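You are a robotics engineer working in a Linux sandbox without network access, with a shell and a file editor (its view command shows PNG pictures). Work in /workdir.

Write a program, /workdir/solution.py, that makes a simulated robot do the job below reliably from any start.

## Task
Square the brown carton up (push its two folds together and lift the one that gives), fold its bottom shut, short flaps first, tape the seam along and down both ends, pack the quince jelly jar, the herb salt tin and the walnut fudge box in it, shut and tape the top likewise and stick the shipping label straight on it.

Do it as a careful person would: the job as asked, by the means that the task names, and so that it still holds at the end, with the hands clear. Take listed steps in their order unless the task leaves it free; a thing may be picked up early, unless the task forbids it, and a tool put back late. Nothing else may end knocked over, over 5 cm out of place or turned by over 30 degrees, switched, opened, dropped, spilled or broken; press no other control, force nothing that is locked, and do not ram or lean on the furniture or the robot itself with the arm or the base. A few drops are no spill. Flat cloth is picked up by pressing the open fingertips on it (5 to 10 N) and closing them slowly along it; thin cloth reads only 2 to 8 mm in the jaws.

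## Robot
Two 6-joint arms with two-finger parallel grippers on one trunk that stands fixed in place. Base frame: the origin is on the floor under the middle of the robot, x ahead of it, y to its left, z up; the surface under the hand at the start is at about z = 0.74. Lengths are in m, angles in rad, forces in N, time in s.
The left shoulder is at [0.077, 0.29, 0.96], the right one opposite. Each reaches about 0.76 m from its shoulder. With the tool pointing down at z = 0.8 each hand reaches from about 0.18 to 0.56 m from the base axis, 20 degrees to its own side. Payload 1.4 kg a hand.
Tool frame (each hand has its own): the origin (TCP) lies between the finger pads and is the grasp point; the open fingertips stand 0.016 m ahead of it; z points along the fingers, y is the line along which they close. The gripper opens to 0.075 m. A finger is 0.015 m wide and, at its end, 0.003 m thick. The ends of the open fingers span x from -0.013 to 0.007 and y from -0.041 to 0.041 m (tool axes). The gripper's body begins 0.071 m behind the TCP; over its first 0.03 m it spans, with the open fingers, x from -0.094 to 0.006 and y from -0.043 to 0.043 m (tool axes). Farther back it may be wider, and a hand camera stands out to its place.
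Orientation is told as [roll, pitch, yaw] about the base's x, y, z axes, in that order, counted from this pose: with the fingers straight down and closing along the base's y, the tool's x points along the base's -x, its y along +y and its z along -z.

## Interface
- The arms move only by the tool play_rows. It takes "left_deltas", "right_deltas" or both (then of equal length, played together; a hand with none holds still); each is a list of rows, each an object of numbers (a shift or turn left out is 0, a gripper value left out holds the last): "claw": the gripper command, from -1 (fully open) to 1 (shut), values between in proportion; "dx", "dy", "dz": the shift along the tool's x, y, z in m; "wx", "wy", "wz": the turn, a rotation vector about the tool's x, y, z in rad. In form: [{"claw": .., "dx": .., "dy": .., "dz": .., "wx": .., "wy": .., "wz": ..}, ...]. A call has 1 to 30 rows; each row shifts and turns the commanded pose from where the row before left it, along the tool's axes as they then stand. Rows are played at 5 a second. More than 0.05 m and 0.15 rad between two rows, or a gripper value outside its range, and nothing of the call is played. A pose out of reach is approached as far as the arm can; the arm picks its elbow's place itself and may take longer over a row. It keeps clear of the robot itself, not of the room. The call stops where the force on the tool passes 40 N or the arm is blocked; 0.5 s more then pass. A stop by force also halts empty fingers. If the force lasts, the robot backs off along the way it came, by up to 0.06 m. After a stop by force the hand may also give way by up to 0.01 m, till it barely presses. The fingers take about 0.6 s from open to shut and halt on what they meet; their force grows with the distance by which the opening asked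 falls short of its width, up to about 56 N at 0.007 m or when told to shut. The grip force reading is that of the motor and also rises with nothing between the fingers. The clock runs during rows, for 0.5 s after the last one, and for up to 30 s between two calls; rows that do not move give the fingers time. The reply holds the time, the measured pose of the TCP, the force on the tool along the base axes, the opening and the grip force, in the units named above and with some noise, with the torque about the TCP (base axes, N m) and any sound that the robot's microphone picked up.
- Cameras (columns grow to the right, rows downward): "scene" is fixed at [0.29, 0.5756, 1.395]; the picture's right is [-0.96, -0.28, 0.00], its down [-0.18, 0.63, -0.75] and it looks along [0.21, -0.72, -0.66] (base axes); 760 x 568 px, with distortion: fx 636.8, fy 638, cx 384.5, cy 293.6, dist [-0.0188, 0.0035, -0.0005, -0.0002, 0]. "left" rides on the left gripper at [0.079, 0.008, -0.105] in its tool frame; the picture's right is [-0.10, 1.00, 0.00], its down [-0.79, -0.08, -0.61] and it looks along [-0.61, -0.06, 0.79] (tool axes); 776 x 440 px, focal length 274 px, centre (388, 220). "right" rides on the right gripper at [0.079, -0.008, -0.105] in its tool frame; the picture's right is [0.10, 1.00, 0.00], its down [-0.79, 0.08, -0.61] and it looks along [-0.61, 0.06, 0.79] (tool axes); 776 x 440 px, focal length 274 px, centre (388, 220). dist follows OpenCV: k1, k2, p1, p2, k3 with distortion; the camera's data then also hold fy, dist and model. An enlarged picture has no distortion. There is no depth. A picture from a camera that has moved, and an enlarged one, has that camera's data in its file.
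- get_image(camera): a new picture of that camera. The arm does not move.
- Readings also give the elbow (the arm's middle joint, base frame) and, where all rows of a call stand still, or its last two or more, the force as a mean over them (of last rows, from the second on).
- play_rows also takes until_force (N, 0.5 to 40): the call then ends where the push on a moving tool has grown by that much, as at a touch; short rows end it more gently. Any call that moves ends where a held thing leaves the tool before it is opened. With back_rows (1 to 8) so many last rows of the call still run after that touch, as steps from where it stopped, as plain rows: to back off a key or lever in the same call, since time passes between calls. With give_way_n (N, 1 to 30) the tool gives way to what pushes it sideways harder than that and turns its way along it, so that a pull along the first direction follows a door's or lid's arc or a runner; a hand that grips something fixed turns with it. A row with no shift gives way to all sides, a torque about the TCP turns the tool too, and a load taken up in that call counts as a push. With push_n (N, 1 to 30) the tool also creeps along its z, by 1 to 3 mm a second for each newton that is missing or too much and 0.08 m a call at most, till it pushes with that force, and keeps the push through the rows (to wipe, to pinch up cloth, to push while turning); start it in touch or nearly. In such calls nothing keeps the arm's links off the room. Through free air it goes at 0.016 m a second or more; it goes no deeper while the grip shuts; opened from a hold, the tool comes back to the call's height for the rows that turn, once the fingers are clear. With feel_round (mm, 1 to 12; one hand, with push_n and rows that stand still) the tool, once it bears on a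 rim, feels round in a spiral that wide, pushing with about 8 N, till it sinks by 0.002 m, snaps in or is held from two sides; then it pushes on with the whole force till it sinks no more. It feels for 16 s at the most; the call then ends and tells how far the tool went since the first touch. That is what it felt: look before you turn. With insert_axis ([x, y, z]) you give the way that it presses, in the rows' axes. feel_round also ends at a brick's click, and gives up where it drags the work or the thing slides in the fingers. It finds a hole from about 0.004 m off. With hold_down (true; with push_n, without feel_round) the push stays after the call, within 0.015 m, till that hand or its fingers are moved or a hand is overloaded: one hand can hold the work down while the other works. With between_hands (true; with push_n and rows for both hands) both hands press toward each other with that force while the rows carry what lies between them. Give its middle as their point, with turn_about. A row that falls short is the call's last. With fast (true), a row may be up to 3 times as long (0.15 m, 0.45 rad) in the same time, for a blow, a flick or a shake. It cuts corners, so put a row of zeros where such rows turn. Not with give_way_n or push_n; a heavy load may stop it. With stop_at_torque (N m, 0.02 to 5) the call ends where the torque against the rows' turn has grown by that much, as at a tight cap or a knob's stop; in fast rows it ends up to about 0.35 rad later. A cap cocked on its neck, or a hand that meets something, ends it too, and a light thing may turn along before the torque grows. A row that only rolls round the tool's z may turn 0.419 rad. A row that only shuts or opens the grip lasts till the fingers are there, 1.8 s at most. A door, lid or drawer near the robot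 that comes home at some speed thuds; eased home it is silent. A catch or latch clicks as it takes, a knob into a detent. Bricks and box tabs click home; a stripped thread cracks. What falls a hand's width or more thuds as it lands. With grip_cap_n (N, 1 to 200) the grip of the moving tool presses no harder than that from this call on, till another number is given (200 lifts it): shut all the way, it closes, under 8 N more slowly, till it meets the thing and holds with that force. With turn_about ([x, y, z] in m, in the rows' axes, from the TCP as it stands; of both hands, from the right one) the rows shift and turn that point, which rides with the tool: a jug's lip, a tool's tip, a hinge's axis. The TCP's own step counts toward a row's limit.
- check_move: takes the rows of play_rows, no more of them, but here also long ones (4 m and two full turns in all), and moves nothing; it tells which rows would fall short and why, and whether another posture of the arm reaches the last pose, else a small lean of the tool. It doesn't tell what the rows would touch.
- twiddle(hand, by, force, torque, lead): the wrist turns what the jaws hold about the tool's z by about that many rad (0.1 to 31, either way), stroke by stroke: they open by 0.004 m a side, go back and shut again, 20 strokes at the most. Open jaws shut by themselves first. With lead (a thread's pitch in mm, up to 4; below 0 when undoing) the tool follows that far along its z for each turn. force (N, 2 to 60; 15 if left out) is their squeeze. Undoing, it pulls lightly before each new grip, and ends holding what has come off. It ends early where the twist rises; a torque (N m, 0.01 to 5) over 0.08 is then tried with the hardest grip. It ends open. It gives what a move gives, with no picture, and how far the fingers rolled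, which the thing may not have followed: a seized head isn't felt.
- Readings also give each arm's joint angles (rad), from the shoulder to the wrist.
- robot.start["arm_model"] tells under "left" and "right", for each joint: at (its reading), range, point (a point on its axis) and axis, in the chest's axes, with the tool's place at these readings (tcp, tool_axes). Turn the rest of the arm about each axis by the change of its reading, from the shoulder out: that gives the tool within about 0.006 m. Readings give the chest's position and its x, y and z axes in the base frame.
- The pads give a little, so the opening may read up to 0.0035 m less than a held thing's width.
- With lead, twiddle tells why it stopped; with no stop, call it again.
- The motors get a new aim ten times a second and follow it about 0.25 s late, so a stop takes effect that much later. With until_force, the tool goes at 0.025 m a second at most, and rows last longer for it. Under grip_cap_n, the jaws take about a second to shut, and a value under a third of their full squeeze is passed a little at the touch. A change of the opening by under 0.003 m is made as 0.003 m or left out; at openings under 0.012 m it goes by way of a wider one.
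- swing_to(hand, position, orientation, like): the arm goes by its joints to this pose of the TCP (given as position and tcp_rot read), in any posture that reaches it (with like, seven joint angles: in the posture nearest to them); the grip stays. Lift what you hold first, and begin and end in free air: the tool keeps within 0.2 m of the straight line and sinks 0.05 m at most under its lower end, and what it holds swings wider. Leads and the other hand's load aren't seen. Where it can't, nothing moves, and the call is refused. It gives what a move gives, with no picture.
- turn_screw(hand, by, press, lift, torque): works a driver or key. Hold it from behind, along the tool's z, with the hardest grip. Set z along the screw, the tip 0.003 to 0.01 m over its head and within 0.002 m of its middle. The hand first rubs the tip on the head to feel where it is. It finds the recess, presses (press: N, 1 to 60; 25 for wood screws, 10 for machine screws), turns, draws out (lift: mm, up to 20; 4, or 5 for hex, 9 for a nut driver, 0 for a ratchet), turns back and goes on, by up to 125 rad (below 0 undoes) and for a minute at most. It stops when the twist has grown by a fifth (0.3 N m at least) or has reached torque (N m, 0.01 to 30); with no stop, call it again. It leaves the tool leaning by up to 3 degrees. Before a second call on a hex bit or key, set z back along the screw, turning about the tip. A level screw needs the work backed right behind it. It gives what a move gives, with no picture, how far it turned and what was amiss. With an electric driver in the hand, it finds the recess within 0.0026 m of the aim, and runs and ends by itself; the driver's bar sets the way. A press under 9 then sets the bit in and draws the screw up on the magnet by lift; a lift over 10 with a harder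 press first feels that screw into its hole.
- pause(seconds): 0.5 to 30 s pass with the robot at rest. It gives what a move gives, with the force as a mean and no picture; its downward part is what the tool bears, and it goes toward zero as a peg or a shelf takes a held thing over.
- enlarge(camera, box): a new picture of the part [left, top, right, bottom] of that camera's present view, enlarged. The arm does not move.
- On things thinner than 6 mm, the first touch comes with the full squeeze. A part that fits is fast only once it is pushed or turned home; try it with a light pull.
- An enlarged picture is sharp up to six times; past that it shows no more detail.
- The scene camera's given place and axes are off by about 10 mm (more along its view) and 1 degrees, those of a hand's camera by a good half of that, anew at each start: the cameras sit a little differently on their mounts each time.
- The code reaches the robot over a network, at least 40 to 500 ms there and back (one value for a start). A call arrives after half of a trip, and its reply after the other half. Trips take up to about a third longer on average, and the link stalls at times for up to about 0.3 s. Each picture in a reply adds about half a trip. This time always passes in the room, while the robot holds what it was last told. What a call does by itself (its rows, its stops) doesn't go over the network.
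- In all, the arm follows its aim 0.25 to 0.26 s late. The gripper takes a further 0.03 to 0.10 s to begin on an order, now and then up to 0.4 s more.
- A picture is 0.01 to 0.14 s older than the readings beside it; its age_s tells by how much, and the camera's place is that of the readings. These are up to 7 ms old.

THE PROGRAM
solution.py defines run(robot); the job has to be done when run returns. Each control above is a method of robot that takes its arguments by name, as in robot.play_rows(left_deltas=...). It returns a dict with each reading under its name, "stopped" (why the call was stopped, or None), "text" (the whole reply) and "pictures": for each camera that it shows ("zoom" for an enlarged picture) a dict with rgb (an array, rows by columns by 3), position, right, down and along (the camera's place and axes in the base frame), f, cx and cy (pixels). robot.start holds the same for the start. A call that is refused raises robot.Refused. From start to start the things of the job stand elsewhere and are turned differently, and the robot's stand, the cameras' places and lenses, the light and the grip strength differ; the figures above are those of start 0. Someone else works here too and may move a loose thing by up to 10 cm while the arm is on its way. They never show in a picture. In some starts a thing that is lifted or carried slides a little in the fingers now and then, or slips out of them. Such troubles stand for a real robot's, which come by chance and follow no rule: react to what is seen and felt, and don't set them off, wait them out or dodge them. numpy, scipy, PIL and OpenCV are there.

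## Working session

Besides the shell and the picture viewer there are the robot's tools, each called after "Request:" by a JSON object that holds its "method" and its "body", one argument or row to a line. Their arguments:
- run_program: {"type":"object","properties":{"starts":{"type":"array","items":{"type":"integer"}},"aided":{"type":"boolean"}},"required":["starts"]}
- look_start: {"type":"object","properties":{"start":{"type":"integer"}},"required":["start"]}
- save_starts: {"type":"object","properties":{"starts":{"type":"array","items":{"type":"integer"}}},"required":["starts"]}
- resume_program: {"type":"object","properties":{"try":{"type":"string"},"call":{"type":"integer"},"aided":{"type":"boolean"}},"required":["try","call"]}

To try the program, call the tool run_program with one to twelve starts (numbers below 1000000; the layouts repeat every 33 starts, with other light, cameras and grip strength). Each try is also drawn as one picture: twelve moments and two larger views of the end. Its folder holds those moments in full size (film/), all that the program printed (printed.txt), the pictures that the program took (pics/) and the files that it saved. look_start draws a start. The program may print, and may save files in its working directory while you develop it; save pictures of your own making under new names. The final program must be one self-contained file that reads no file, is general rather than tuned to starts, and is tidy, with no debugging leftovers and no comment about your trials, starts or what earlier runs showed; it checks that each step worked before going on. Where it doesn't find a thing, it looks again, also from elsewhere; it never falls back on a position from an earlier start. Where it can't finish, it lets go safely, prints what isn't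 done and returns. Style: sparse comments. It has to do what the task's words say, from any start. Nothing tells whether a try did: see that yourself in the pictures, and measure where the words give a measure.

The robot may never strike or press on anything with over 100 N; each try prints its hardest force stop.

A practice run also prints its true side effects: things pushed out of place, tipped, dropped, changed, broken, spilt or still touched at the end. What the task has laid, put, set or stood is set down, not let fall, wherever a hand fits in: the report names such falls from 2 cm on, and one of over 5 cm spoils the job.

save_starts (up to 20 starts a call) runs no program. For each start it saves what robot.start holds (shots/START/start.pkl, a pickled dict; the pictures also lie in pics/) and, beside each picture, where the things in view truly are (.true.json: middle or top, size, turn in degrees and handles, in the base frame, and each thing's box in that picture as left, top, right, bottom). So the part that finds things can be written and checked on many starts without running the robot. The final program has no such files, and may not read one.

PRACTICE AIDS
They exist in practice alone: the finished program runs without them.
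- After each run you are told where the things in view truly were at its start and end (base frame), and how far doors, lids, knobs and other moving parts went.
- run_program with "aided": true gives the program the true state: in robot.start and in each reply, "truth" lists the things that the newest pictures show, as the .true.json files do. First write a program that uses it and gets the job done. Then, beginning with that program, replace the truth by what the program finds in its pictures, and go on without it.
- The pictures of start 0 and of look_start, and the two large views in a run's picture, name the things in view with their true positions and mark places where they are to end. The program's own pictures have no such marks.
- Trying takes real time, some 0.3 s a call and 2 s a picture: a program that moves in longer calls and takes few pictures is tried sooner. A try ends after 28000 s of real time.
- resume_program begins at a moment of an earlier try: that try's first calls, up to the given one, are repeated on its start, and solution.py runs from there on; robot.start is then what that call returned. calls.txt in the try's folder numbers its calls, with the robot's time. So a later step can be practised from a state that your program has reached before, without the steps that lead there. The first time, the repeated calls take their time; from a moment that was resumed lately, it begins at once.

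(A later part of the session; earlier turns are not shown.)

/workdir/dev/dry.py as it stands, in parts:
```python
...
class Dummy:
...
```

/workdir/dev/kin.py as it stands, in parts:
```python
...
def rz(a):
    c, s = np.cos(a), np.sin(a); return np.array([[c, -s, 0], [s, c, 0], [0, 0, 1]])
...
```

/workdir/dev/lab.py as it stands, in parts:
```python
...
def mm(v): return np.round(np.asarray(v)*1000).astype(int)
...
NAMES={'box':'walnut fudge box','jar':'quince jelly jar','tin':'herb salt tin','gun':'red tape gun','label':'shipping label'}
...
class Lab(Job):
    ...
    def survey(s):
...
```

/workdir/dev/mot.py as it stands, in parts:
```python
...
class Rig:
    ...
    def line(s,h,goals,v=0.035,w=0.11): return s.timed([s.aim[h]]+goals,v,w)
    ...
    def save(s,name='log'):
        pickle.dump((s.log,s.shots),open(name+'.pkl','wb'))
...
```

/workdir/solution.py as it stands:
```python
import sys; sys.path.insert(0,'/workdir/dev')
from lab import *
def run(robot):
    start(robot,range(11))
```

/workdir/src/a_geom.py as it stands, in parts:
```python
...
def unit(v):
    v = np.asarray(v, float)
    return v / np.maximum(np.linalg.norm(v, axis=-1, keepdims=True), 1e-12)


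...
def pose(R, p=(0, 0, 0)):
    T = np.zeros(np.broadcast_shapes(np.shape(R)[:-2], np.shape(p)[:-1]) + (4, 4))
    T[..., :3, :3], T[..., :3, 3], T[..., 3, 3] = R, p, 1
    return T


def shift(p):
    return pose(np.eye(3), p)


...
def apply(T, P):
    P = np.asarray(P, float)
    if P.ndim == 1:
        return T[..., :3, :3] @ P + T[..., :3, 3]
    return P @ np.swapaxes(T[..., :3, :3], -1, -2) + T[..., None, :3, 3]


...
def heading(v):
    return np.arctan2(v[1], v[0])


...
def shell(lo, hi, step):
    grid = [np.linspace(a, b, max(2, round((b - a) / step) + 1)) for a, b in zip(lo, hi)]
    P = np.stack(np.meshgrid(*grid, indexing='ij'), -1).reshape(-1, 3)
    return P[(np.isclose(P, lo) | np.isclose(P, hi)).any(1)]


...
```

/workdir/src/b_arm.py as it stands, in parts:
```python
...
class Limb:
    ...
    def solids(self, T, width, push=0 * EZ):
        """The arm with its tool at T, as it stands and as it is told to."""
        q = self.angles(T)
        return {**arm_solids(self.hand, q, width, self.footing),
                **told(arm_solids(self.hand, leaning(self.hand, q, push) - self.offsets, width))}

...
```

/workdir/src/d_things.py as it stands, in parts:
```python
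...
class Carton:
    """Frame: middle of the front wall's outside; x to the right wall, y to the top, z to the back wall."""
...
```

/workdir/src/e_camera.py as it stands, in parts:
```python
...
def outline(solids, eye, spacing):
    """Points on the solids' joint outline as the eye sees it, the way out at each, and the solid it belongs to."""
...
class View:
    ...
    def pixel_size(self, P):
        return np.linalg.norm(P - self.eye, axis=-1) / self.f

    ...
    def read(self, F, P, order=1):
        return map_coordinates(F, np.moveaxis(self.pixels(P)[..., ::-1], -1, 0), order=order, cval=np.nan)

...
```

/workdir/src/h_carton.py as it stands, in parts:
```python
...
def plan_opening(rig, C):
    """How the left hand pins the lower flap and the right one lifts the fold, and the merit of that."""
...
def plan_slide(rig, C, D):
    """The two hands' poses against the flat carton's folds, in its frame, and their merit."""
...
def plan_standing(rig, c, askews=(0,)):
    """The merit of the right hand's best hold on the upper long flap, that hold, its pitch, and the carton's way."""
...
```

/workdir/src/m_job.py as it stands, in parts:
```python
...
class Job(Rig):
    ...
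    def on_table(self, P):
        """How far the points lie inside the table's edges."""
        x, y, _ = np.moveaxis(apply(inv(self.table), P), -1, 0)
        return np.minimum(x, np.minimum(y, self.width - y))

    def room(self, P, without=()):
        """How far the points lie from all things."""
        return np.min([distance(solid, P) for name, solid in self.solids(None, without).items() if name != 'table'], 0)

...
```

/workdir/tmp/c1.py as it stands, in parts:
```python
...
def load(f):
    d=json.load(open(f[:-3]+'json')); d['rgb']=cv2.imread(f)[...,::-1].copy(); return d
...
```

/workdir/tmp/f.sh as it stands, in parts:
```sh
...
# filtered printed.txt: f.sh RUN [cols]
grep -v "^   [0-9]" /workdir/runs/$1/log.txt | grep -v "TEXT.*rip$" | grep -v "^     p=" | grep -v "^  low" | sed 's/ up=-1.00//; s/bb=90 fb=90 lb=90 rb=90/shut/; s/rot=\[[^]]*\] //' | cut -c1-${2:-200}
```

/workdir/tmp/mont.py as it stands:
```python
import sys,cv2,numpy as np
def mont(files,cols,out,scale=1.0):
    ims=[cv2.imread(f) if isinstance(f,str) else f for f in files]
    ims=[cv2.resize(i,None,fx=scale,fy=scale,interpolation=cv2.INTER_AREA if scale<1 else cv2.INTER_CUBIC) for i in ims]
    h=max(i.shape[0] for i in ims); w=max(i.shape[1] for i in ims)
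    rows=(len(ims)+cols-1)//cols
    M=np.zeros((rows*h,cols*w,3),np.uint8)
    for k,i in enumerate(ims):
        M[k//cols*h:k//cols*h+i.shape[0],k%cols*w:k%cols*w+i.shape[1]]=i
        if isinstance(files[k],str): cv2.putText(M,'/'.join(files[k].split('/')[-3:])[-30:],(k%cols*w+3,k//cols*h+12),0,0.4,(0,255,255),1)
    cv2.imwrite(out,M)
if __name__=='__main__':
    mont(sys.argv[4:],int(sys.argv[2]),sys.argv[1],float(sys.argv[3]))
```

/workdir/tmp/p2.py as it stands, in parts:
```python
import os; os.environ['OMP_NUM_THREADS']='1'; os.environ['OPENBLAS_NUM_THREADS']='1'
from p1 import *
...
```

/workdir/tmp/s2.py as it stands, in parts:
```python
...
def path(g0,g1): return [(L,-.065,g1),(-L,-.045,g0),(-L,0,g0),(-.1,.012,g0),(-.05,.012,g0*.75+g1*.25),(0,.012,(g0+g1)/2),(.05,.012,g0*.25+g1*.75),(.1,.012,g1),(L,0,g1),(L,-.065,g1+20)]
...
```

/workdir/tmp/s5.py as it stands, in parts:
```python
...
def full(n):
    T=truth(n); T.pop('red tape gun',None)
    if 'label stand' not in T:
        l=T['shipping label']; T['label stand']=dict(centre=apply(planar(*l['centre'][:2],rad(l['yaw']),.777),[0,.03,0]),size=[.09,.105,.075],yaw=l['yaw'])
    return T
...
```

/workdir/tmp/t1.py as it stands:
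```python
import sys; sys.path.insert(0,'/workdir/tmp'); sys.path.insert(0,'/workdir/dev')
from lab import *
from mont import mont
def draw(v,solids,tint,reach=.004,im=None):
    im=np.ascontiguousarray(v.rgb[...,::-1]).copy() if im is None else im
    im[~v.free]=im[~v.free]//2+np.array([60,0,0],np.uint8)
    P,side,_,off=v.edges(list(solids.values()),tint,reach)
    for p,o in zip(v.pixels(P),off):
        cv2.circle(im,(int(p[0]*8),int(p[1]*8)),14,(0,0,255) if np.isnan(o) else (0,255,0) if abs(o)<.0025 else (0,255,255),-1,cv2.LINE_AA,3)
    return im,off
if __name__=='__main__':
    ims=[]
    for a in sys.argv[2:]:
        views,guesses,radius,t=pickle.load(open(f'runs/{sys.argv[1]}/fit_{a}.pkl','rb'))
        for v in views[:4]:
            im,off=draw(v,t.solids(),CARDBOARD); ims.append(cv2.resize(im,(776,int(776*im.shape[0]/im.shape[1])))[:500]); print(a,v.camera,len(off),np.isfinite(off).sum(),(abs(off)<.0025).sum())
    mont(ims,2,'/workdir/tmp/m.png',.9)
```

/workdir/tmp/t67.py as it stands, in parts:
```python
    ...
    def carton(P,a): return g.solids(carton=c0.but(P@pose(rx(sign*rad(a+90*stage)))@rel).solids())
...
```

```bash
cd /workdir; sleep 150; tail -n +8 tmp/dall_a.txt; cat tmp/p1.py; python - <<'E'
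import pickle,sys
sys.path.insert(0,'dev')
import os; os.environ['DRY']='1'
from lab import *
L=pickle.load(open('dev/layouts.pkl','rb'))
for n in range(33):
    l=L[n]; C=l['carton']; T=l['table'][0]
    print(n,'carton',mm(C[:2,3]),round(deg(heading(C[:3,0]))),'table',mm(T[:2,3]),round(deg(heading(T[:3,0]))),*[f"{k}{mm(l[k][:2,3])}" for k in NAMES],round(deg(heading(l['gun'][:3,0]))))
E
```

```text
7 (103s,741s): off [ 7 -3] [-1 -4]; gun[ 360 -660]20; jar[450  60]; CLOSE follow 33 {'arms': 4}; box[310 -20]; jar[310 -20]; tin[310 -20]; CLOSE follow 33 {'arms': 3}
8 (87s,748s): off [-5  1] [-2  2]; gun[ 380 -620]30; jar[370 340]; box[330 -20]; jar[330 -20]; tin[330 -20]; CLOSE stick_label 89 {'l:told right arm 12': 0}; CLOSE stick_label 90 {'l:told right arm 12': 1}
9 (34s,727s): off [-5  1] [ 0 -1]; gun[ 360 -660]20; box[370 -20]; jar[370 -20]; tin[370 -20]
10 (102s,720s): off [ 0 -2] [4 0]; gun[ 380 -660]30; jar[330 220]; slide[38 31]10; jar[310 -20]; tin[310 -20]
11 (30s,0s): off [-3  0] [-4  1]; [0 0s] HITCH the flat carton lies out of reach; EXC ^^^^^^^^^; File "/workdir/src/m_job.py", line 152, in persist; rig.debug('HITCH ' + reason); ~~~~~~~~~^^^^^^^^^^^^^^^^^^^; File "/workdir/dev/lab.py", line 138, in debug; if tag.startswith('HITCH'): print(f'[{s.n} {s.t:.0f}s]',tag); assert not DRY,tag; ^^^^^^^; AssertionError: HITCH the flat carton lies out of reach
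12 (75s,757s): off [ 1 -2] [-2 -2]; gun[ 360 -660]10; jar[350 200]; slide[ 0 30]0; box[350 -20]; jar[350 -20]; tin[350 -20]
13 (58s,712s): off [-7  2] [3 1]; box[310 -20]; jar[310 -20]; tin[310 -20]
14 (27s,736s): off [4 2] [3 1]; gun[ 360 -660]10; jar[410 260]; box[330 -20]; jar[330 -20]; tin[330 -20]
import sys,os; os.environ['DRY']='1'; sys.path.insert(0,'/workdir/dev')
from dry import Dummy
from lab import *
import lab
def rig(n=3,l=(0,0,0),r=(0,0,0)):
    g=Lab(Dummy(n)); g.survey()
    for h,w in zip(HANDS,(l,r)):
        o=rad(np.r_[0,0,0,w]); g[h].adjust(o,shift(fk(h,PLAIN)[:3,3]-fk(h,PLAIN+o)[:3,3])); g.robot.T[h]=g[h].read=REST[h]; g[h].sync()
    for k in GOODS: g.things.pop(k)
    g.note('gun',planar(.36,-.66,.3)); return g
if __name__=='__main__':
    OPT['why']=.6
    for l in (0,4):
        g=rig(l=(l,0,0)); g.believe(standing(*SPOT[True],upright=True).folded(0,0,80))
        try: bend_front_flap(g)
        except Failed as e: print(e)
    g=rig(l=(7,-3,0),r=(-1,-4,0)); g.believe(standing(*SPOT[False]))
    try: fold_short_flaps(g)
    except Failed as e: print(e)
0 carton [514 -99] -78 table [ 339 -770] 0 box[373 190] jar[470  96] tin[494 234] gun[ 503 -435] label[607 147] 12
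1 carton [445 -71] -110 table [ 230 -739] 0 box[278 198] jar[416 130] tin[387 230] gun[ 386 -400] label[533 115] 1
2 carton [ 441 -183] -95 table [ 245 -855] 0 box[365  72] jar[452  32] tin[469 134] gun[ 550 -515] label[550  42] 16
3 carton [ 445 -167] -90 table [ 255 -839] 0 box[317  93] jar[446  10] tin[446 110] gun[ 464 -540] label[559  50] 0
4 carton [ 491 -227] -78 table [ 316 -898] 0 box[325 -50] jar[430 -26] tin[452  89] gun[ 452 -558] label[554 -35] -2
5 carton [ 521 -193] -63 table [ 364 -858] 0 box[391 123] jar[480  84] tin[509 181] gun[ 552 -523] label[624 106] 23
6 carton [522 -22] -118 table [ 299 -686] 0 box[386 179] jar[498 165] tin[504 246] gun[ 499 -386] label[625 173] 0
7 carton [ 436 -164] -112 table [ 219 -831] 0 box[309 150] jar[376  45] tin[426 150] gun[ 451 -540] label[548  61] -1
8 carton [474   5] -108 table [ 262 -664] 0 box[327 229] jar[434 180] tin[456 279] gun[ 462 -364] label[598 188] 0
9 carton [ 469 -104] -73 table [ 300 -773] 0 box[339 169] jar[448 170] tin[439 277] gun[ 448 -431] label[557 213] -2
10 carton [ 390 -141] -98 table [ 190 -813] 0 box[298 104] jar[410  42] tin[431 174] gun[ 379 -465] label[543 110] 0
11 carton [ 408 -154] -63 table [ 251 -819] 0 box[269 144] jar[406  98] tin[418 211] gun[ 445 -483] label[539 139] -1
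12 carton [ 474 -157] -88 table [ 287 -829] 0 box[342  68] jar[440  65] tin[459 162] gun[ 435 -510] label[566  74] -3
13 carton [ 440 -147] -117 table [ 217 -812] 0 box[323 119] jar[431  80] tin[446 167] gun[ 465 -524] label[547  43] 9
14 carton [438 -75] -79 table [ 262 -746] 0 box[341 183] jar[455  98] tin[482 192] gun[ 456 -439] label[593 167] -15
15 carton [ 488 -129] -116 table [ 266 -794] 0 box[406  82] jar[504  52] tin[504 151] gun[ 466 -494] label[616  69] 0
16 carton [ 504 -198] -99 table [ 303 -870] 0 box[325  97] jar[449  20] tin[415 137] gun[ 503 -570] label[553  39] 0
17 carton [ 475 -179] -75 table [ 304 -849] 0 box[319 128] jar[468  86] tin[442 177] gun[ 504 -549] label[570  93] 0
18 carton [ 413 -213] -83 table [ 232 -885] 0 box[293  52] jar[396  10] tin[423 139] gun[ 427 -513] label[496  36] -1
19 carton [467 -61] -87 table [ 281 -733] 0 box[331 201] jar[458 126] tin[437 228] gun[ 520 -380] label[564 147] -2
20 carton [427 -97] -85 table [ 243 -769] 0 box[337 160] jar[446 132] tin[439 212] gun[ 486 -477] label[553 185] 4
21 carton [419 -21] -63 table [ 262 -686] 0 box[327 249] jar[451 168] tin[447 286] gun[ 456 -350] label[565 207] 11
22 carton [ 478 -128] -61 table [ 323 -791] 0 box[384  78] jar[492  51] tin[483 140] gun[ 536 -450] label[612  91] 5
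23 carton [ 543 -111] -108 table [ 331 -780] 0 box[432 134] jar[519  63] tin[540 164] gun[ 552 -487] label[681 127] -1
24 carton [ 422 -152] -168 table [-128 -529] -43 box[570 179] jar[589  59] tin[676 151] gun[ 295 -372] label[685 -24] -51
25 carton [446 -51] -60 table [ 292 -714] 0 box[332 191] jar[437 116] tin[440 205] gun[ 525 -452] label[598 132] 7
26 carton [454 -63] -114 table [ 235 -729] 0 box[342 216] jar[457 129] tin[475 209] gun[ 435 -429] label[574 174] 0
27 carton [496 -17] -90 table [ 306 -689] 0 box[399 229] jar[496 160] tin[496 260] gun[ 524 -386] label[609 200] 1
28 carton [ 502 -115] -70 table [ 337 -783] 0 box[369 151] jar[441  62] tin[459 178] gun[ 458 -500] label[566  78] 3
29 carton [ 485 -181] -96 table [ 287 -853] 0 box[318 101] jar[428  45] tin[423 160] gun[ 527 -527] label[546 116] 5
30 carton [ 446 -157] -74 table [ 276 -827] 0 box[394 142] jar[497 137] tin[508 229] gun[ 543 -461] label[630 141] 18
31 carton [ 505 -193] -108 table [ 293 -862] 0 box[344  11] jar[453  38] tin[451 116] gun[ 443 -567] label[560  26] 5
32 carton [ 522 -169] -85 table [ 338 -841] 0 box[362  15] jar[526  30] tin[513 106] gun[ 502 -483] label[646  14] 3
```

```bash
cd /workdir; cat > tmp/p3.py <<'E'
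import sys,os; os.environ['DRY']='1'; os.environ['SEED']='1'; sys.path.insert(0,'/workdir/dev')
from dry import Dummy
from lab import *
for n in map(int,sys.argv[1:]):
    g=Lab(Dummy(n)); g.survey(); C=g.carton.frame
    for turn in (0,-10,-20,-30):
        for x,y in ((0,0),(-.025,0),(.025,0),(0,.03),(0,-.03),(.025,.03),(-.025,.03),(.05,0)):
            D=shift([x,y,0])@C@shift(EX*.07)@pose(rz(rad(turn)))@shift(-EX*.07)
            t=time.time(); a=plan_opening(g,D)[2]; t1=time.time(); b=plan_standing(g,Carton(D,rad(45)))[0]; t2=time.time(); c=plan_slide(g,C,D)[1]
            rim = shell([-.11, -.127, .005], [.255, .127, .005], .03)
            print(n,turn,x,y,f'open {a:.2f} stand {b:.2f} slide {c:.2f}','table',mm(g.on_table(apply(D, [[.022, -.14, 0], [.26, -.072, 0]])).min()),'room',mm(g.room(apply(D, rim), MOVABLE).min()),f'{t1-t:.1f} {t2-t1:.1f} {time.time()-t2:.1f}')
E
python tmp/p3.py 5 > tmp/o5.txt & python tmp/p3.py 11 > tmp/o11.txt; wait; cat tmp/o5.txt tmp/o11.txt
```

```text
off [0 0] [4 0]
5 0 0 0 open 0.86 stand -0.73 slide 0.79 table 42 room 103 0.1 0.2 0.1
5 0 -0.025 0 open 1.00 stand -0.86 slide 0.79 table 17 room 109 0.1 0.2 0.1
5 0 0.025 0 open 0.68 stand -0.77 slide 0.69 table 67 room 98 0.1 0.2 0.2
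5 0 0 0.03 open 1.00 stand -0.47 slide 0.79 table 42 room 74 0.1 0.2 0.1
5 0 0 -0.03 open 0.27 stand -1.00 slide 0.79 table 42 room 133 0.0 0.2 0.1
5 0 0.025 0.03 open 1.00 stand -0.40 slide 0.79 table 67 room 69 0.0 0.2 0.2
5 0 -0.025 0.03 open 1.00 stand -0.56 slide 0.79 table 17 room 81 0.1 0.1 0.2
5 0 0.05 0 open 0.27 stand -0.80 slide 0.71 table 92 room 93 0.1 0.2 0.1
5 -10 0 0 open 1.00 stand -0.19 slide 0.79 table 41 room 104 0.1 0.2 0.1
5 -10 -0.025 0 open 1.00 stand -0.32 slide 0.79 table 16 room 109 0.1 0.1 0.1
5 -10 0.025 0 open 1.00 stand -0.09 slide 0.79 table 66 room 99 0.0 0.1 0.2
5 -10 0 0.03 open 1.00 stand 0.02 slide 0.79 table 41 room 75 0.1 0.2 0.2
5 -10 0 -0.03 open 0.85 stand -0.30 slide 0.79 table 41 room 134 0.1 0.1 0.2
5 -10 0.025 0.03 open 1.00 stand 0.02 slide 0.79 table 66 room 70 0.1 0.2 0.1
5 -10 -0.025 0.03 open 1.00 stand 0.02 slide 0.79 table 16 room 80 0.0 0.3 0.2
5 -10 0.05 0 open 0.84 stand -0.02 slide 0.69 table 91 room 94 0.0 0.1 0.2
5 -20 0 0 open 1.00 stand 0.30 slide 0.79 table 44 room 112 0.1 0.3 0.2
5 -20 -0.025 0 open 1.00 stand 0.30 slide 0.79 table 19 room 117 0.1 0.3 0.1
5 -20 0.025 0 open 0.98 stand 0.30 slide 0.79 table 69 room 107 0.0 0.3 0.2
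5 -20 0 0.03 open 1.00 stand 0.30 slide 0.79 table 44 room 82 0.0 0.2 0.2
5 -20 0 -0.03 open 1.00 stand 0.14 slide 0.79 table 44 room 141 0.0 0.3 0.1
5 -20 0.025 0.03 open 1.00 stand 0.30 slide 0.79 table 69 room 77 0.1 0.3 0.1
5 -20 -0.025 0.03 open 1.00 stand 0.30 slide 0.79 table 19 room 88 0.0 0.3 0.1
5 -20 0.05 0 open 1.00 stand 0.30 slide 0.79 table 94 room 107 0.1 0.3 0.2
5 -30 0 0 open 1.00 stand 0.35 slide 0.79 table 52 room 127 0.0 0.3 0.1
5 -30 -0.025 0 open 1.00 stand 0.34 slide 0.79 table 27 room 131 0.1 0.3 0.2
5 -30 0.025 0 open 1.00 stand 0.35 slide 0.79 table 77 room 126 0.0 0.3 0.1
5 -30 0 0.03 open 1.00 stand 0.35 slide 0.79 table 52 room 97 0.1 0.3 0.2
5 -30 0 -0.03 open 1.00 stand 0.30 slide 0.79 table 52 room 157 0.0 0.3 0.2
5 -30 0.025 0.03 open 1.00 stand 0.35 slide 0.79 table 77 room 96 0.1 0.3 0.1
5 -30 -0.025 0.03 open 1.00 stand 0.35 slide 0.79 table 27 room 101 0.0 0.2 0.1
5 -30 0.05 0 open 0.99 stand 0.35 slide 0.79 table 102 room 125 0.0 0.2 0.1
off [-3  0] [-4  1]
11 0 0 0 open 0.93 stand -0.64 slide 0.98 table 42 room 99 0.1 0.1 0.0
11 0 -0.025 0 open 0.28 stand -0.75 slide 0.98 table 17 room 79 0.1 0.3 0.1
11 0 0.025 0 open 1.00 stand -0.62 slide 0.98 table 67 room 95 0.0 0.2 0.0
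11 0 0 0.03 open 0.97 stand -0.58 slide 0.98 table 42 room 77 0.0 0.1 0.1
11 0 0 -0.03 open 0.71 stand -1.00 slide 0.98 table 42 room 99 0.1 0.2 0.0
11 0 0.025 0.03 open 0.86 stand -0.52 slide 0.98 table 67 room 66 0.1 0.3 0.1
11 0 -0.025 0.03 open 0.34 stand -0.56 slide 0.98 table 17 room 79 0.1 0.3 0.0
11 0 0.05 0 open 1.00 stand -0.56 slide 1.00 table 92 room 93 0.0 0.1 0.1
11 -10 0 0 open 1.00 stand -0.13 slide 0.98 table 41 room 102 0.1 0.2 0.0
11 -10 -0.025 0 open 0.54 stand -0.13 slide 0.98 table 16 room 95 0.1 0.2 0.1
11 -10 0.025 0 open 0.97 stand -0.13 slide 0.98 table 66 room 101 0.0 0.1 0.1
11 -10 0 0.03 open 0.40 stand 0.24 slide 0.98 table 41 room 72 0.2 0.3 0.1
11 -10 0 -0.03 open 1.00 stand -0.52 slide 0.98 table 41 room 117 0.1 0.1 0.0
11 -10 0.025 0.03 open 0.76 stand 0.24 slide 0.98 table 66 room 71 0.1 0.3 0.0
11 -10 -0.025 0.03 open 0.60 stand 0.18 slide 0.98 table 16 room 78 0.1 0.3 0.1
11 -10 0.05 0 open 1.00 stand -0.13 slide 0.94 table 91 room 100 0.1 0.3 0.1
11 -20 0 0 open 0.90 stand 0.18 slide 0.98 table 44 room 116 0.1 0.4 0.1
11 -20 -0.025 0 open 0.62 stand 0.18 slide 0.98 table 19 room 117 0.1 0.2 0.1
11 -20 0.025 0 open 0.93 stand 0.24 slide 0.98 table 69 room 115 0.1 0.3 0.1
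11 -20 0 0.03 open 1.00 stand 0.30 slide 0.98 table 44 room 86 0.1 0.4 0.0
11 -20 0 -0.03 open 1.00 stand 0.24 slide 0.98 table 44 room 140 0.0 0.3 0.0
11 -20 0.025 0.03 open 1.00 stand 0.30 slide 0.98 table 69 room 85 0.0 0.2 0.0
11 -20 -0.025 0.03 open 0.67 stand 0.24 slide 0.98 table 19 room 87 0.3 0.3 0.1
11 -20 0.05 0 open 0.99 stand 0.24 slide 0.98 table 94 room 114 0.1 0.3 0.1
11 -30 0 0 open 1.00 stand 0.45 slide 0.98 table 52 room 135 0.1 0.3 0.1
11 -30 -0.025 0 open 1.00 stand 0.44 slide 0.98 table 27 room 128 0.1 0.3 0.1
11 -30 0.025 0 open 1.00 stand 0.51 slide 0.98 table 77 room 133 0.0 0.3 0.1
11 -30 0 0.03 open 1.00 stand 0.43 slide 0.98 table 52 room 105 0.1 0.3 0.1
11 -30 0 -0.03 open 0.88 stand 0.24 slide 0.98 table 52 room 152 0.1 0.3 0.0
11 -30 0.025 0.03 open 1.00 stand 0.45 slide 0.98 table 77 room 103 0.0 0.4 0.0
11 -30 -0.025 0.03 open 0.96 stand 0.14 slide 0.98 table 27 room 106 0.0 0.4 0.0
11 -30 0.05 0 open 1.00 stand 0.51 slide 0.98 table 102 room 132 0.0 0.3 0.0
```

```bash
cd /workdir; ls runs/082_start*/fit_* | sed 's/runs.082_//; s/.pkl//; s/fit_//' | tr '\n' ' ' | cut -c1-1500; echo; for s in 1 4 6 8 9 11; do echo "== $s"; grep -E "stand_up|square_up|open_up|stood|sheared" runs/082_start$s/printed.txt | sed 's/ up=-1.00//; s/bb=90 fb=90 lb=90 rb=90/shut/' | cut -c1-260; done
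```

```text
start1/073 start1/077 start1/102 start1/106 start1/125 start1/146 start1/158 start1/170 start1/182 start1/194 start1/206 start1/218 start1/239 start1/251 start11/073 start11/083 start11/087 start11/110 start11/114 start11/125 start11/129 start11/141 start11/145 start11/160 start11/164 start11/181 start11/185 start11/197 start11/201 start11/208 start11/268 start11/276 start11/292 start11/297 start11/309 start11/331 start11/361 start11/391 start11/404 start11/417 start11/421 start11/443 start11/447 start11/460 start11/464 start11/472 start11/527 start11/531 start11/539 start11/595 start11/599 start11/606 start11/662 start11/665 start4/086 start4/096 start4/100 start4/133 start4/137 start4/147 start4/151 start4/163 start4/167 start4/182 start4/186 start4/201 start4/205 start4/217 start4/221 start4/229 start4/293 start4/301 start4/319 start4/324 start4/333 start4/355 start4/384 start4/414 start4/427 start4/442 start4/446 start4/470 start4/474 start4/488 start4/492 start4/500 start4/555 start4/559 start4/567 start4/630 start4/637 start4/651 start6/085 start6/114 start6/118 start6/134 start6/138 start6/150 start6/154 start6/168 start6/172 start6/189 start6/193 start6/206 start6/210 start6/217 start6/280 start6/291 start6/308 start6/312 start6/330 start6/334 start6/352 start6/357 start6/369 start6/392 start6/422 start6/452 start6/463 start6/478 start6/482 start6/507 start6/511 start6/524 start6/528 start6/536 start6/596 start6/605 start6/621 start8/072 start8/095 start8/099 start8/1

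== 1
[77 165s] open_up? [ 434 -120  746] yaw=-106 up=-0.00 wall=2.0  | err=[-0.2 -1.4 -0.2] rot=[-0.1  0.  -0.4] wall+0.0  slr:0.89/1.0 
[102 196s] open_up [448 -93 792] yaw=-105 up=0.00 wall=41.0  | err=[ 2.   4.8 -3.2] rot=[-0.   0.   0.3] wall-2.8 rb-6 fb-14 slr:0.54/1.9 BAD
[106 204s] stand_up? [448 -93 792] yaw=-105 up=0.00 wall=41.0  | err=[ 2.6  3.3 -1.7] rot=[ 0.  -0.  -0.6] wall-1.8 fb-12 slr:0.56/1.6 
[111 217s] (stood) [ 431 -162  878] yaw=156 up=-0.98 wall=46.4  l:[ 377 -334  103] e=[1 1 4] r:[17 58 38] e=[6 1 3]
[125 248s] stand_up [ 398 -158  866] yaw=4 wall=47.0  | err=[ 0.2 -3.6  0.2] rot=[   0.   -0. -180.] wall+0.9 lb+9 slr:0.33/3.8 slrr:0.38/3.4 slrrl:0.39/2.8 slrrlr:0.42/2.1 BAD
MARK stood call 125
== 4
[100 191s] open_up? [ 522 -271  746] yaw=-82 up=0.00 wall=2.0  | err=[ 0.2  0.7 -0.3] rot=[-0.   0.  -0.2] wall+0.0  slr:0.77/1.3 
[133 232s] open_up [ 526 -247  794] yaw=-81 up=-0.00 wall=44.1  | err=[ 0.2  0.4 -0.5] rot=[ 0. -0.  0.] wall+0.0  slr:0.51/1.7 
[137 240s] stand_up? [ 526 -247  795] yaw=-81 up=-0.00 wall=44.1  | err=[0.4 1.1 0.2] rot=[ 0.  -0.   0.1] wall+0.9 fb-7 slr:0.55/1.7 
[142 254s] (stood) [ 438 -169  873] yaw=155 up=-0.99 wall=56.4  l:[ 371 -326  151] e=[0 2 1] r:[13 64 34] e=[ 3  4 -3]
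[147 257s] stand_up [ 439 -166  866] yaw=156 wall=55.4  | err=[ 0.9 -1.2  0.1] rot=[-0.   0.  -0.3] wall-0.1  slr:0.49/2.6 
MARK stood call 147
[151 263s] square_up? [ 439 -166  866] yaw=156 wall=55.4  | err=[ 1.1 -0.7  0.1] rot=[ 0.   0.  -0.3] wall-0.4  slr:0.54/2.6 
[157 276s] (sheared) [ 439 -181  868] yaw=137 wall=135.0 bb=-15 fb=-14 l:[ 51 -63  36] e=[ -5 -13  -3] r:[-56  62  32] e=[12 11 -8]
[163 282s] square_up [ 443 -191  866] yaw=133 wall=86.7 bb=-5 fb=-5 | err=[ 1.2 -0.2  0.1] rot=[ 0.   0.  -0.3] wall+0.2  slr:0.60/2.8 
== 6
[85 176s] open_up? [465 -96 746] yaw=-116 up=0.00 wall=2.0  | err=[ 0.3  0.5 -0.2] rot=[-0.1  0.   0.1] wall+0.0  slr:0.91/1.0 
[114 212s] open_up [485 -75 794] yaw=-115 up=-0.00 wall=44.0  | err=[ 1.3  3.2 -1.6] rot=[-0.1 -0.  -0. ] wall-1.4  slr:0.60/1.8 
[118 221s] stand_up? [485 -75 794] yaw=-115 up=-0.00 wall=44.0  | err=[ 1.   2.3 -1.4] rot=[-0.1  0.  -0.1] wall-1.1 rb-6 slr:0.61/2.0 
[123 235s] (stood) [ 434 -161  874] yaw=136 up=-0.99 wall=50.4 bb=-4 l:[ 454 -179  146] e=[-1  0  2] r:[ 7 59 38] e=[3 1 5]
[134 261s] stand_up [ 432 -152  866] yaw=142 wall=50.9  | err=[0.7 1.2 0.2] rot=[-0.   0.  -0.3] wall-0.6 lb+8 slr:0.35/2.9 slrr:0.41/2.7 slrrl:0.43/2.5 
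MARK stood call 134
[138 266s] square_up? [ 432 -152  866] yaw=142 wall=50.9  | err=[-0.5  0.3  0.1] rot=[-0.   0.   0.1] wall-0.5  slr:0.52/3.3 
[144 280s] (sheared) [ 440 -180  871] yaw=137 wall=135.0 bb=-16 fb=-14 l:[ 80 -60  37] e=[ -5 -11  -2] r:[-57  60  31] e=[12  6 -4]
[150 285s] square_up [ 440 -188  866] yaw=133 wall=87.9 bb=-6 fb=-5 | err=[0.6 0.8 0.1] rot=[ 0. -0.  0.] wall-0.1  slr:0.52/3.1 
== 8
[72 154s] open_up? [469 -36 746] yaw=-104 up=-0.00 wall=2.0  | err=[-2.7  2.5 -0.2] rot=[-0.1  0.  -0.6] wall+0.0  slr:0.77/1.2 
[95 183s] open_up [486  -9 794] yaw=-102 up=-0.00 wall=44.2  | err=[-2.6  1.3 -1.7] rot=[-0.  -0.  -0.7] wall-1.4  slr:0.58/1.8 
[99 192s] stand_up? [486  -9 795] yaw=-102 up=-0.00 wall=44.2  | err=[-4.   3.2 -0.1] rot=[-0.  -0.  -0.4] wall+0.4  slr:0.63/1.8 
[104 206s] (stood) [ 446 -168  873] yaw=136 wall=50.7 bb=-4 l:[ 469 -173  158] e=[3 1 6] r:[19 66 34] e=[1 3 1]
[112 222s] stand_up [ 443 -158  866] yaw=140 wall=50.6  | err=[-1.2 -0.2  0.2] rot=[-0.  -0.  -0.7] wall+0.5 lb+10 slr:0.43/4.0 slrr:0.51/2.1 
MARK stood call 112
[119 237s] square_up? [ 443 -158  866] yaw=140 wall=50.6  | err=[-1.1  0.2  0.2] rot=[ 0.   0.  -0.6] wall+0.3 lb+7 slr:0.50/3.6 slrr:0.54/2.0 
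[125 250s] (sheared) [ 442 -177  870] yaw=138 wall=135.0 bb=-16 fb=-13 l:[ 79 -60  38] e=[ -6 -15   0] r:[-56  68  33] e=[12 10 -4]
[134 265s] square_up [ 443 -188  866] yaw=134 wall=87.2 bb=-5 fb=-5 | err=[-0.9 -0.   0.2] rot=[ 0.  -0.  -0.5] wall-0.6 fb+8 slr:0.59/4.9 slrr:0.60/2.6 
== 9
[60 142s] open_up? [ 506 -168  746] yaw=-73 up=0.00 wall=2.0  | err=[ 0.6  0.3 -0.2] rot=[-0.1 -0.   0.6] wall+0.0  slr:0.91/1.4 
[88 179s] open_up [ 510 -159  746] yaw=-72 up=0.00 wall=2.0  | err=[-3.5 -2.9  2.3] rot=[-0.1 -0.   0.6] wall+2.0  slr:0.55/2.4 
[95 193s] open_up? [ 510 -159  746] yaw=-72 up=0.00 wall=2.0  | err=[ 3.5 -1.  -1.2] rot=[-0.1 -0.   0.6] wall-0.7  slr:0.93/3.6 slrr:0.93/1.8 
[118 223s] open_up [ 512 -154  746] yaw=-71 up=0.00 wall=2.0  | err=[-2.9 -2.9  2.4] rot=[-0.1 -0.   0.5] wall+2.1  slr:0.55/2.4 
[122 231s] open_up? [ 512 -154  746] yaw=-71 up=0.00 wall=2.0  | err=[-1.9 -1.2 -1. ] rot=[-0.1 -0.   0.7] wall-0.6  slr:0.82/3.5 
[150 268s] open_up [ 508 -122  794] yaw=-68 up=-0.00 wall=43.7  | err=[-2.5 -0.2 -0.2] rot=[0.1 0.  0.8] wall+0.1  slr:0.47/2.5 
[154 276s] stand_up? [ 508 -122  794] yaw=-68 up=-0.00 wall=43.7  | err=[-3.   0.1  0.6] rot=[ 0.  -0.   0.5] wall+0.9  slr:0.52/2.7 
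[159 291s] (stood) [ 439 -173  873] yaw=155 up=-0.99 wall=50.4  l:[ 382 -329  142] e=[ 2 -1 -2] r:[-16  61  37] e=[0 4 1]
[173 322s] stand_up [ 436 -166  866] yaw=155 wall=50.6  | err=[  9.1 -18.6   0.1] rot=[-0.   0.   0.3] wall-6.8 bb-8 slr:0.32/4.3 slrr:0.38/2.9 slrrl:0.40/2.6 slrrlr:0.40/2.4 BAD
MARK stood call 173
[177 329s] square_up? [ 436 -166  866] yaw=155 wall=50.6  | err=[ 1.8 -1.  -0. ] rot=[0.  0.  0.2] wall-0.1  slr:0.51/2.9 
[183 342s] (sheared) [ 441 -183  868] yaw=136 wall=135.0 bb=-15 fb=-14 l:[ 55 -64  39] e=[ -5 -15   0] r:[-56  61  34] e=[10 12 -6]
[189 348s] square_up [ 441 -191  866] yaw=133 wall=84.5 bb=-5 fb=-5 | err=[1.8 0.7 0.1] rot=[0. 0. 0.] wall+0.7  slr:0.50/3.0 
== 11
[87 195s] open_up? [ 457 -170  746] yaw=-81 up=0.00 wall=2.0  | err=[ 0.  -0.7 -0.2] rot=[-0.1  0.   0.4] wall+0.0  slr:0.84/1.1 
[110 227s] open_up [ 459 -144  795] yaw=-79 up=-0.00 wall=45.5  | err=[ 1.2 -3.9 -4.2] rot=[-0.1 -0.1  0. ] wall-4.3  slr:0.63/2.0 
[114 235s] stand_up? [ 459 -144  795] yaw=-79 up=-0.00 wall=45.5  | err=[ 0.4 -0.2 -0.4] rot=[-0.1 -0.1  0.3] wall-0.1  slr:0.62/1.5 
[120 251s] (stood) [ 445 -176  870] yaw=155 wall=48.7 bb=-5 l:[ 383 -322  167] e=[ 1 -1  0] r:[54 60 37] e=[2 2 1]
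[125 254s] stand_up [ 444 -169  866] yaw=159 wall=48.7  | err=[ 1.  -1.4  0.1] rot=[0.  0.  0.1] wall-0.1  slr:0.55/1.9 
MARK stood call 125
[129 260s] square_up? [ 444 -169  866] yaw=159 wall=48.7  | err=[0.7 0.4 0.1] rot=[0.  0.  0.3] wall+1.1  slr:0.68/2.2 
[135 275s] (sheared) [ 439 -178  868] yaw=137 wall=135.0 bb=-16 fb=-13 l:[ 47 -63  41] e=[ -7 -17   1] r:[-60  63  32] e=[11  9 -5]
[141 281s] square_up [ 444 -183  866] yaw=134 wall=86.0 bb=-6 fb=-5 | err=[ 1.  -0.4  0.1] rot=[0.  0.  0.1] wall+0.9  slr:0.63/2.6 
```

```bash
cd /workdir; python - <<'E'
import sys; sys.path.insert(0,'/workdir/tmp'); sys.path.insert(0,'/workdir/dev')
from t1 import *
ims=[]
for r,a in (('082_start9','173'),('082_start6','134')):
    views,guesses,radius,t=pickle.load(open(f'runs/{r}/fit_{a}.pkl','rb'))
    for v in views[:4]:
        im,off=draw(v,t.solids(),CARDBOARD); ims.append(cv2.resize(im,(776,int(776*im.shape[0]/im.shape[1])))[:500]); print(a,v.camera,len(off),np.isfinite(off).sum(),(abs(off)<.0025).sum())
mont(ims,3,'/workdir/tmp/m.png',.75)
E
```

```text
173 scene 201 116 111
173 left 250 68 66
173 right 173 43 26
173 right 160 88 75
134 scene 205 123 123
134 left 230 72 61
134 right 176 26 25
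134 right 203 107 93
```

View /workdir/tmp/m.png

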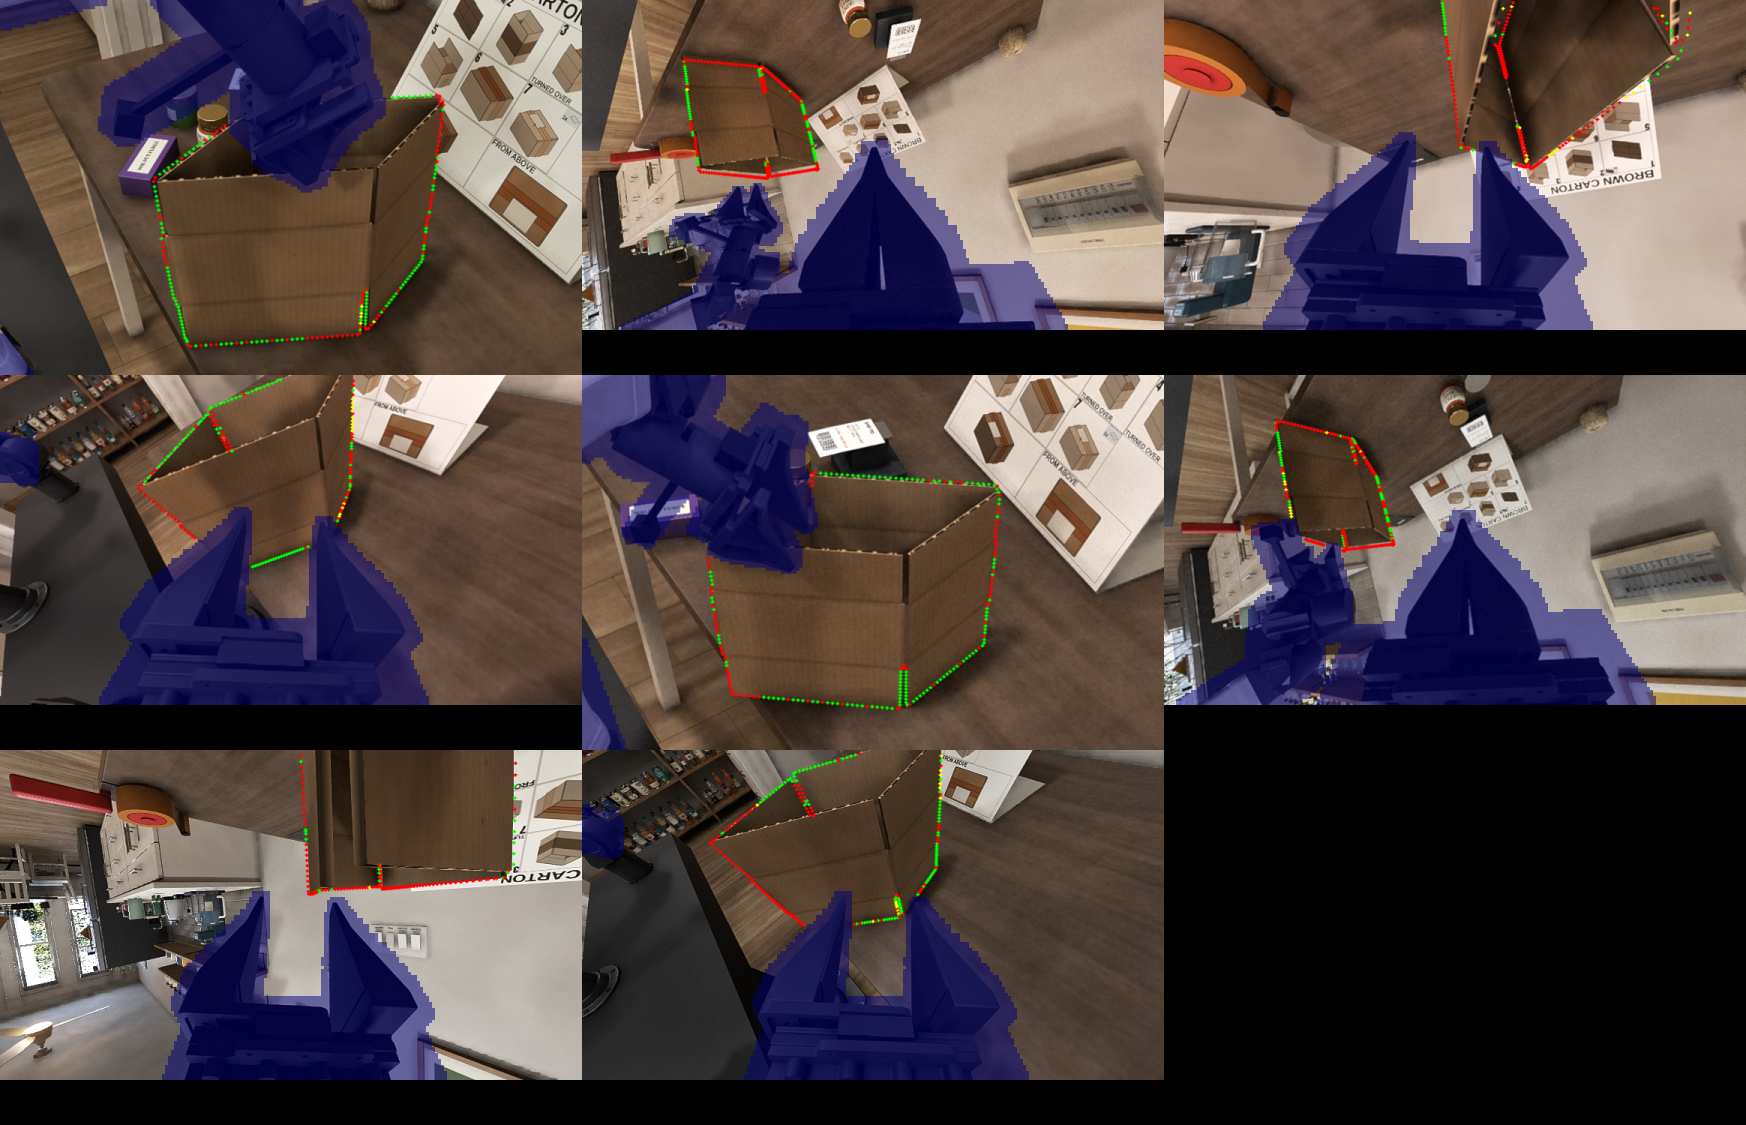

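```bash
cd /workdir; cat > tmp/v1.py <<'E'
"""colour statistics inside/outside the true outline"""
import sys,os; os.environ['OMP_NUM_THREADS']='1'; sys.path.insert(0,'/workdir/tmp'); sys.path.insert(0,'/workdir/dev')
from lab import *
import random
fs=sorted(glob.glob('runs/082_*/fit_*.pkl')); random.seed(0); random.shuffle(fs)
rows=[]
for f in fs[:110]:
    views,guesses,radius,t=pickle.load(open(f,'rb'))
    if t.angle<.1: continue
    for v in views[:4]:
        P,side,_=outline(list(t.solids().values()),v.eye,.008)
        h=np.maximum(.002,2.2*v.pixel_size(P))[:,None]
        along=unit(np.cross(side,P-v.eye))*.0015
        for off in (0,.012,-.012):
            Q=P+off*side
            a=np.array([sum(v.read(v.colour[...,c],Q-h*side+k*along) for k in (-1,0,1))/3 for c in range(3)]).T
            b=np.array([sum(v.read(v.colour[...,c],Q+h*side+k*along) for k in (-1,0,1))/3 for c in range(3)]).T
            ok=np.isfinite(a+b).all(1)
            rows.append(np.c_[a,b,np.full(len(a),off),np.full(len(a),'slr'.index(v.camera[0])),np.full(len(a),int(f.split('start')[1].split('/')[0]))][ok])
np.save('tmp/edge_rows.npy',np.vstack(rows))
E
python tmp/v1.py; python - <<'E'
import numpy as np,cv2
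R=np.load('/workdir/tmp/edge_rows.npy'); print(R.shape)
ims=[]
def plot(x,y,xr,yr,t):
    H=np.histogram2d(y,x,200,[yr,xr])[0][::-1]; im=cv2.applyColorMap(np.uint8(np.log1p(H)/np.log1p(H.max())*255),cv2.COLORMAP_INFERNO); im=cv2.resize(im,(400,400),interpolation=0)
    cv2.line(im,(int(-xr[0]/(xr[1]-xr[0])*400),0),(int(-xr[0]/(xr[1]-xr[0])*400),400),(0,255,0)); cv2.line(im,(0,int(yr[1]/(yr[1]-yr[0])*400)),(400,int(yr[1]/(yr[1]-yr[0])*400)),(0,255,0)); cv2.putText(im,t,(5,15),0,.5,(255,255,255)); return im
rows=[]
for off in (0,.012,-.012):
    r=R[R[:,6]==off]; d=r[:,:3]-r[:,3:6]
    rows.append(np.hstack([plot(d[:,1],d[:,2],(-.3,.6),(-2,2),f'{off} dgb(-.3,.6) vs dlight(-2,2)'),plot(d[:,1],d[:,0],(-.3,.6),(-.4,.5),'dgb vs drg(-.4,.5)'),plot(r[:,1],r[:,2]-4,(-.2,.8),(-2,1.6),'in gb(-.2,.8) light-4'),plot(r[:,4],r[:,5]-4,(-.2,.8),(-2,1.6),'out gb light-4')]))
cv2.imwrite('/workdir/tmp/m.png',np.vstack(rows))
for s in set(R[:,8]):
    print(s,[np.median(R[(R[:,8]==s)&(R[:,7]==c)&(R[:,6]==-.012)][:,:3],0).round(2) for c in range(3)])
E
```

```text
(111056, 9)
1.0 [array([0.3 , 0.35, 4.18]), array([0.26, 0.37, 4.25]), array([0.25, 0.33, 4.4 ])]
4.0 [array([0.31, 0.38, 4.05]), array([0.32, 0.38, 4.32]), array([0.32, 0.37, 4.16])]
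6.0 [array([0.3 , 0.36, 4.29]), array([0.28, 0.36, 4.09]), array([0.27, 0.35, 4.19])]
8.0 [array([0.31, 0.38, 4.2 ]), array([0.33, 0.38, 4.3 ]), array([0.27, 0.35, 4.32])]
9.0 [array([0.3 , 0.4 , 4.25]), array([0.32, 0.42, 4.37]), array([0.33, 0.36, 4.36])]
11.0 [array([0.3 , 0.3 , 4.05]), array([0.25, 0.3 , 4.26]), array([0.25, 0.28, 4.24])]
```

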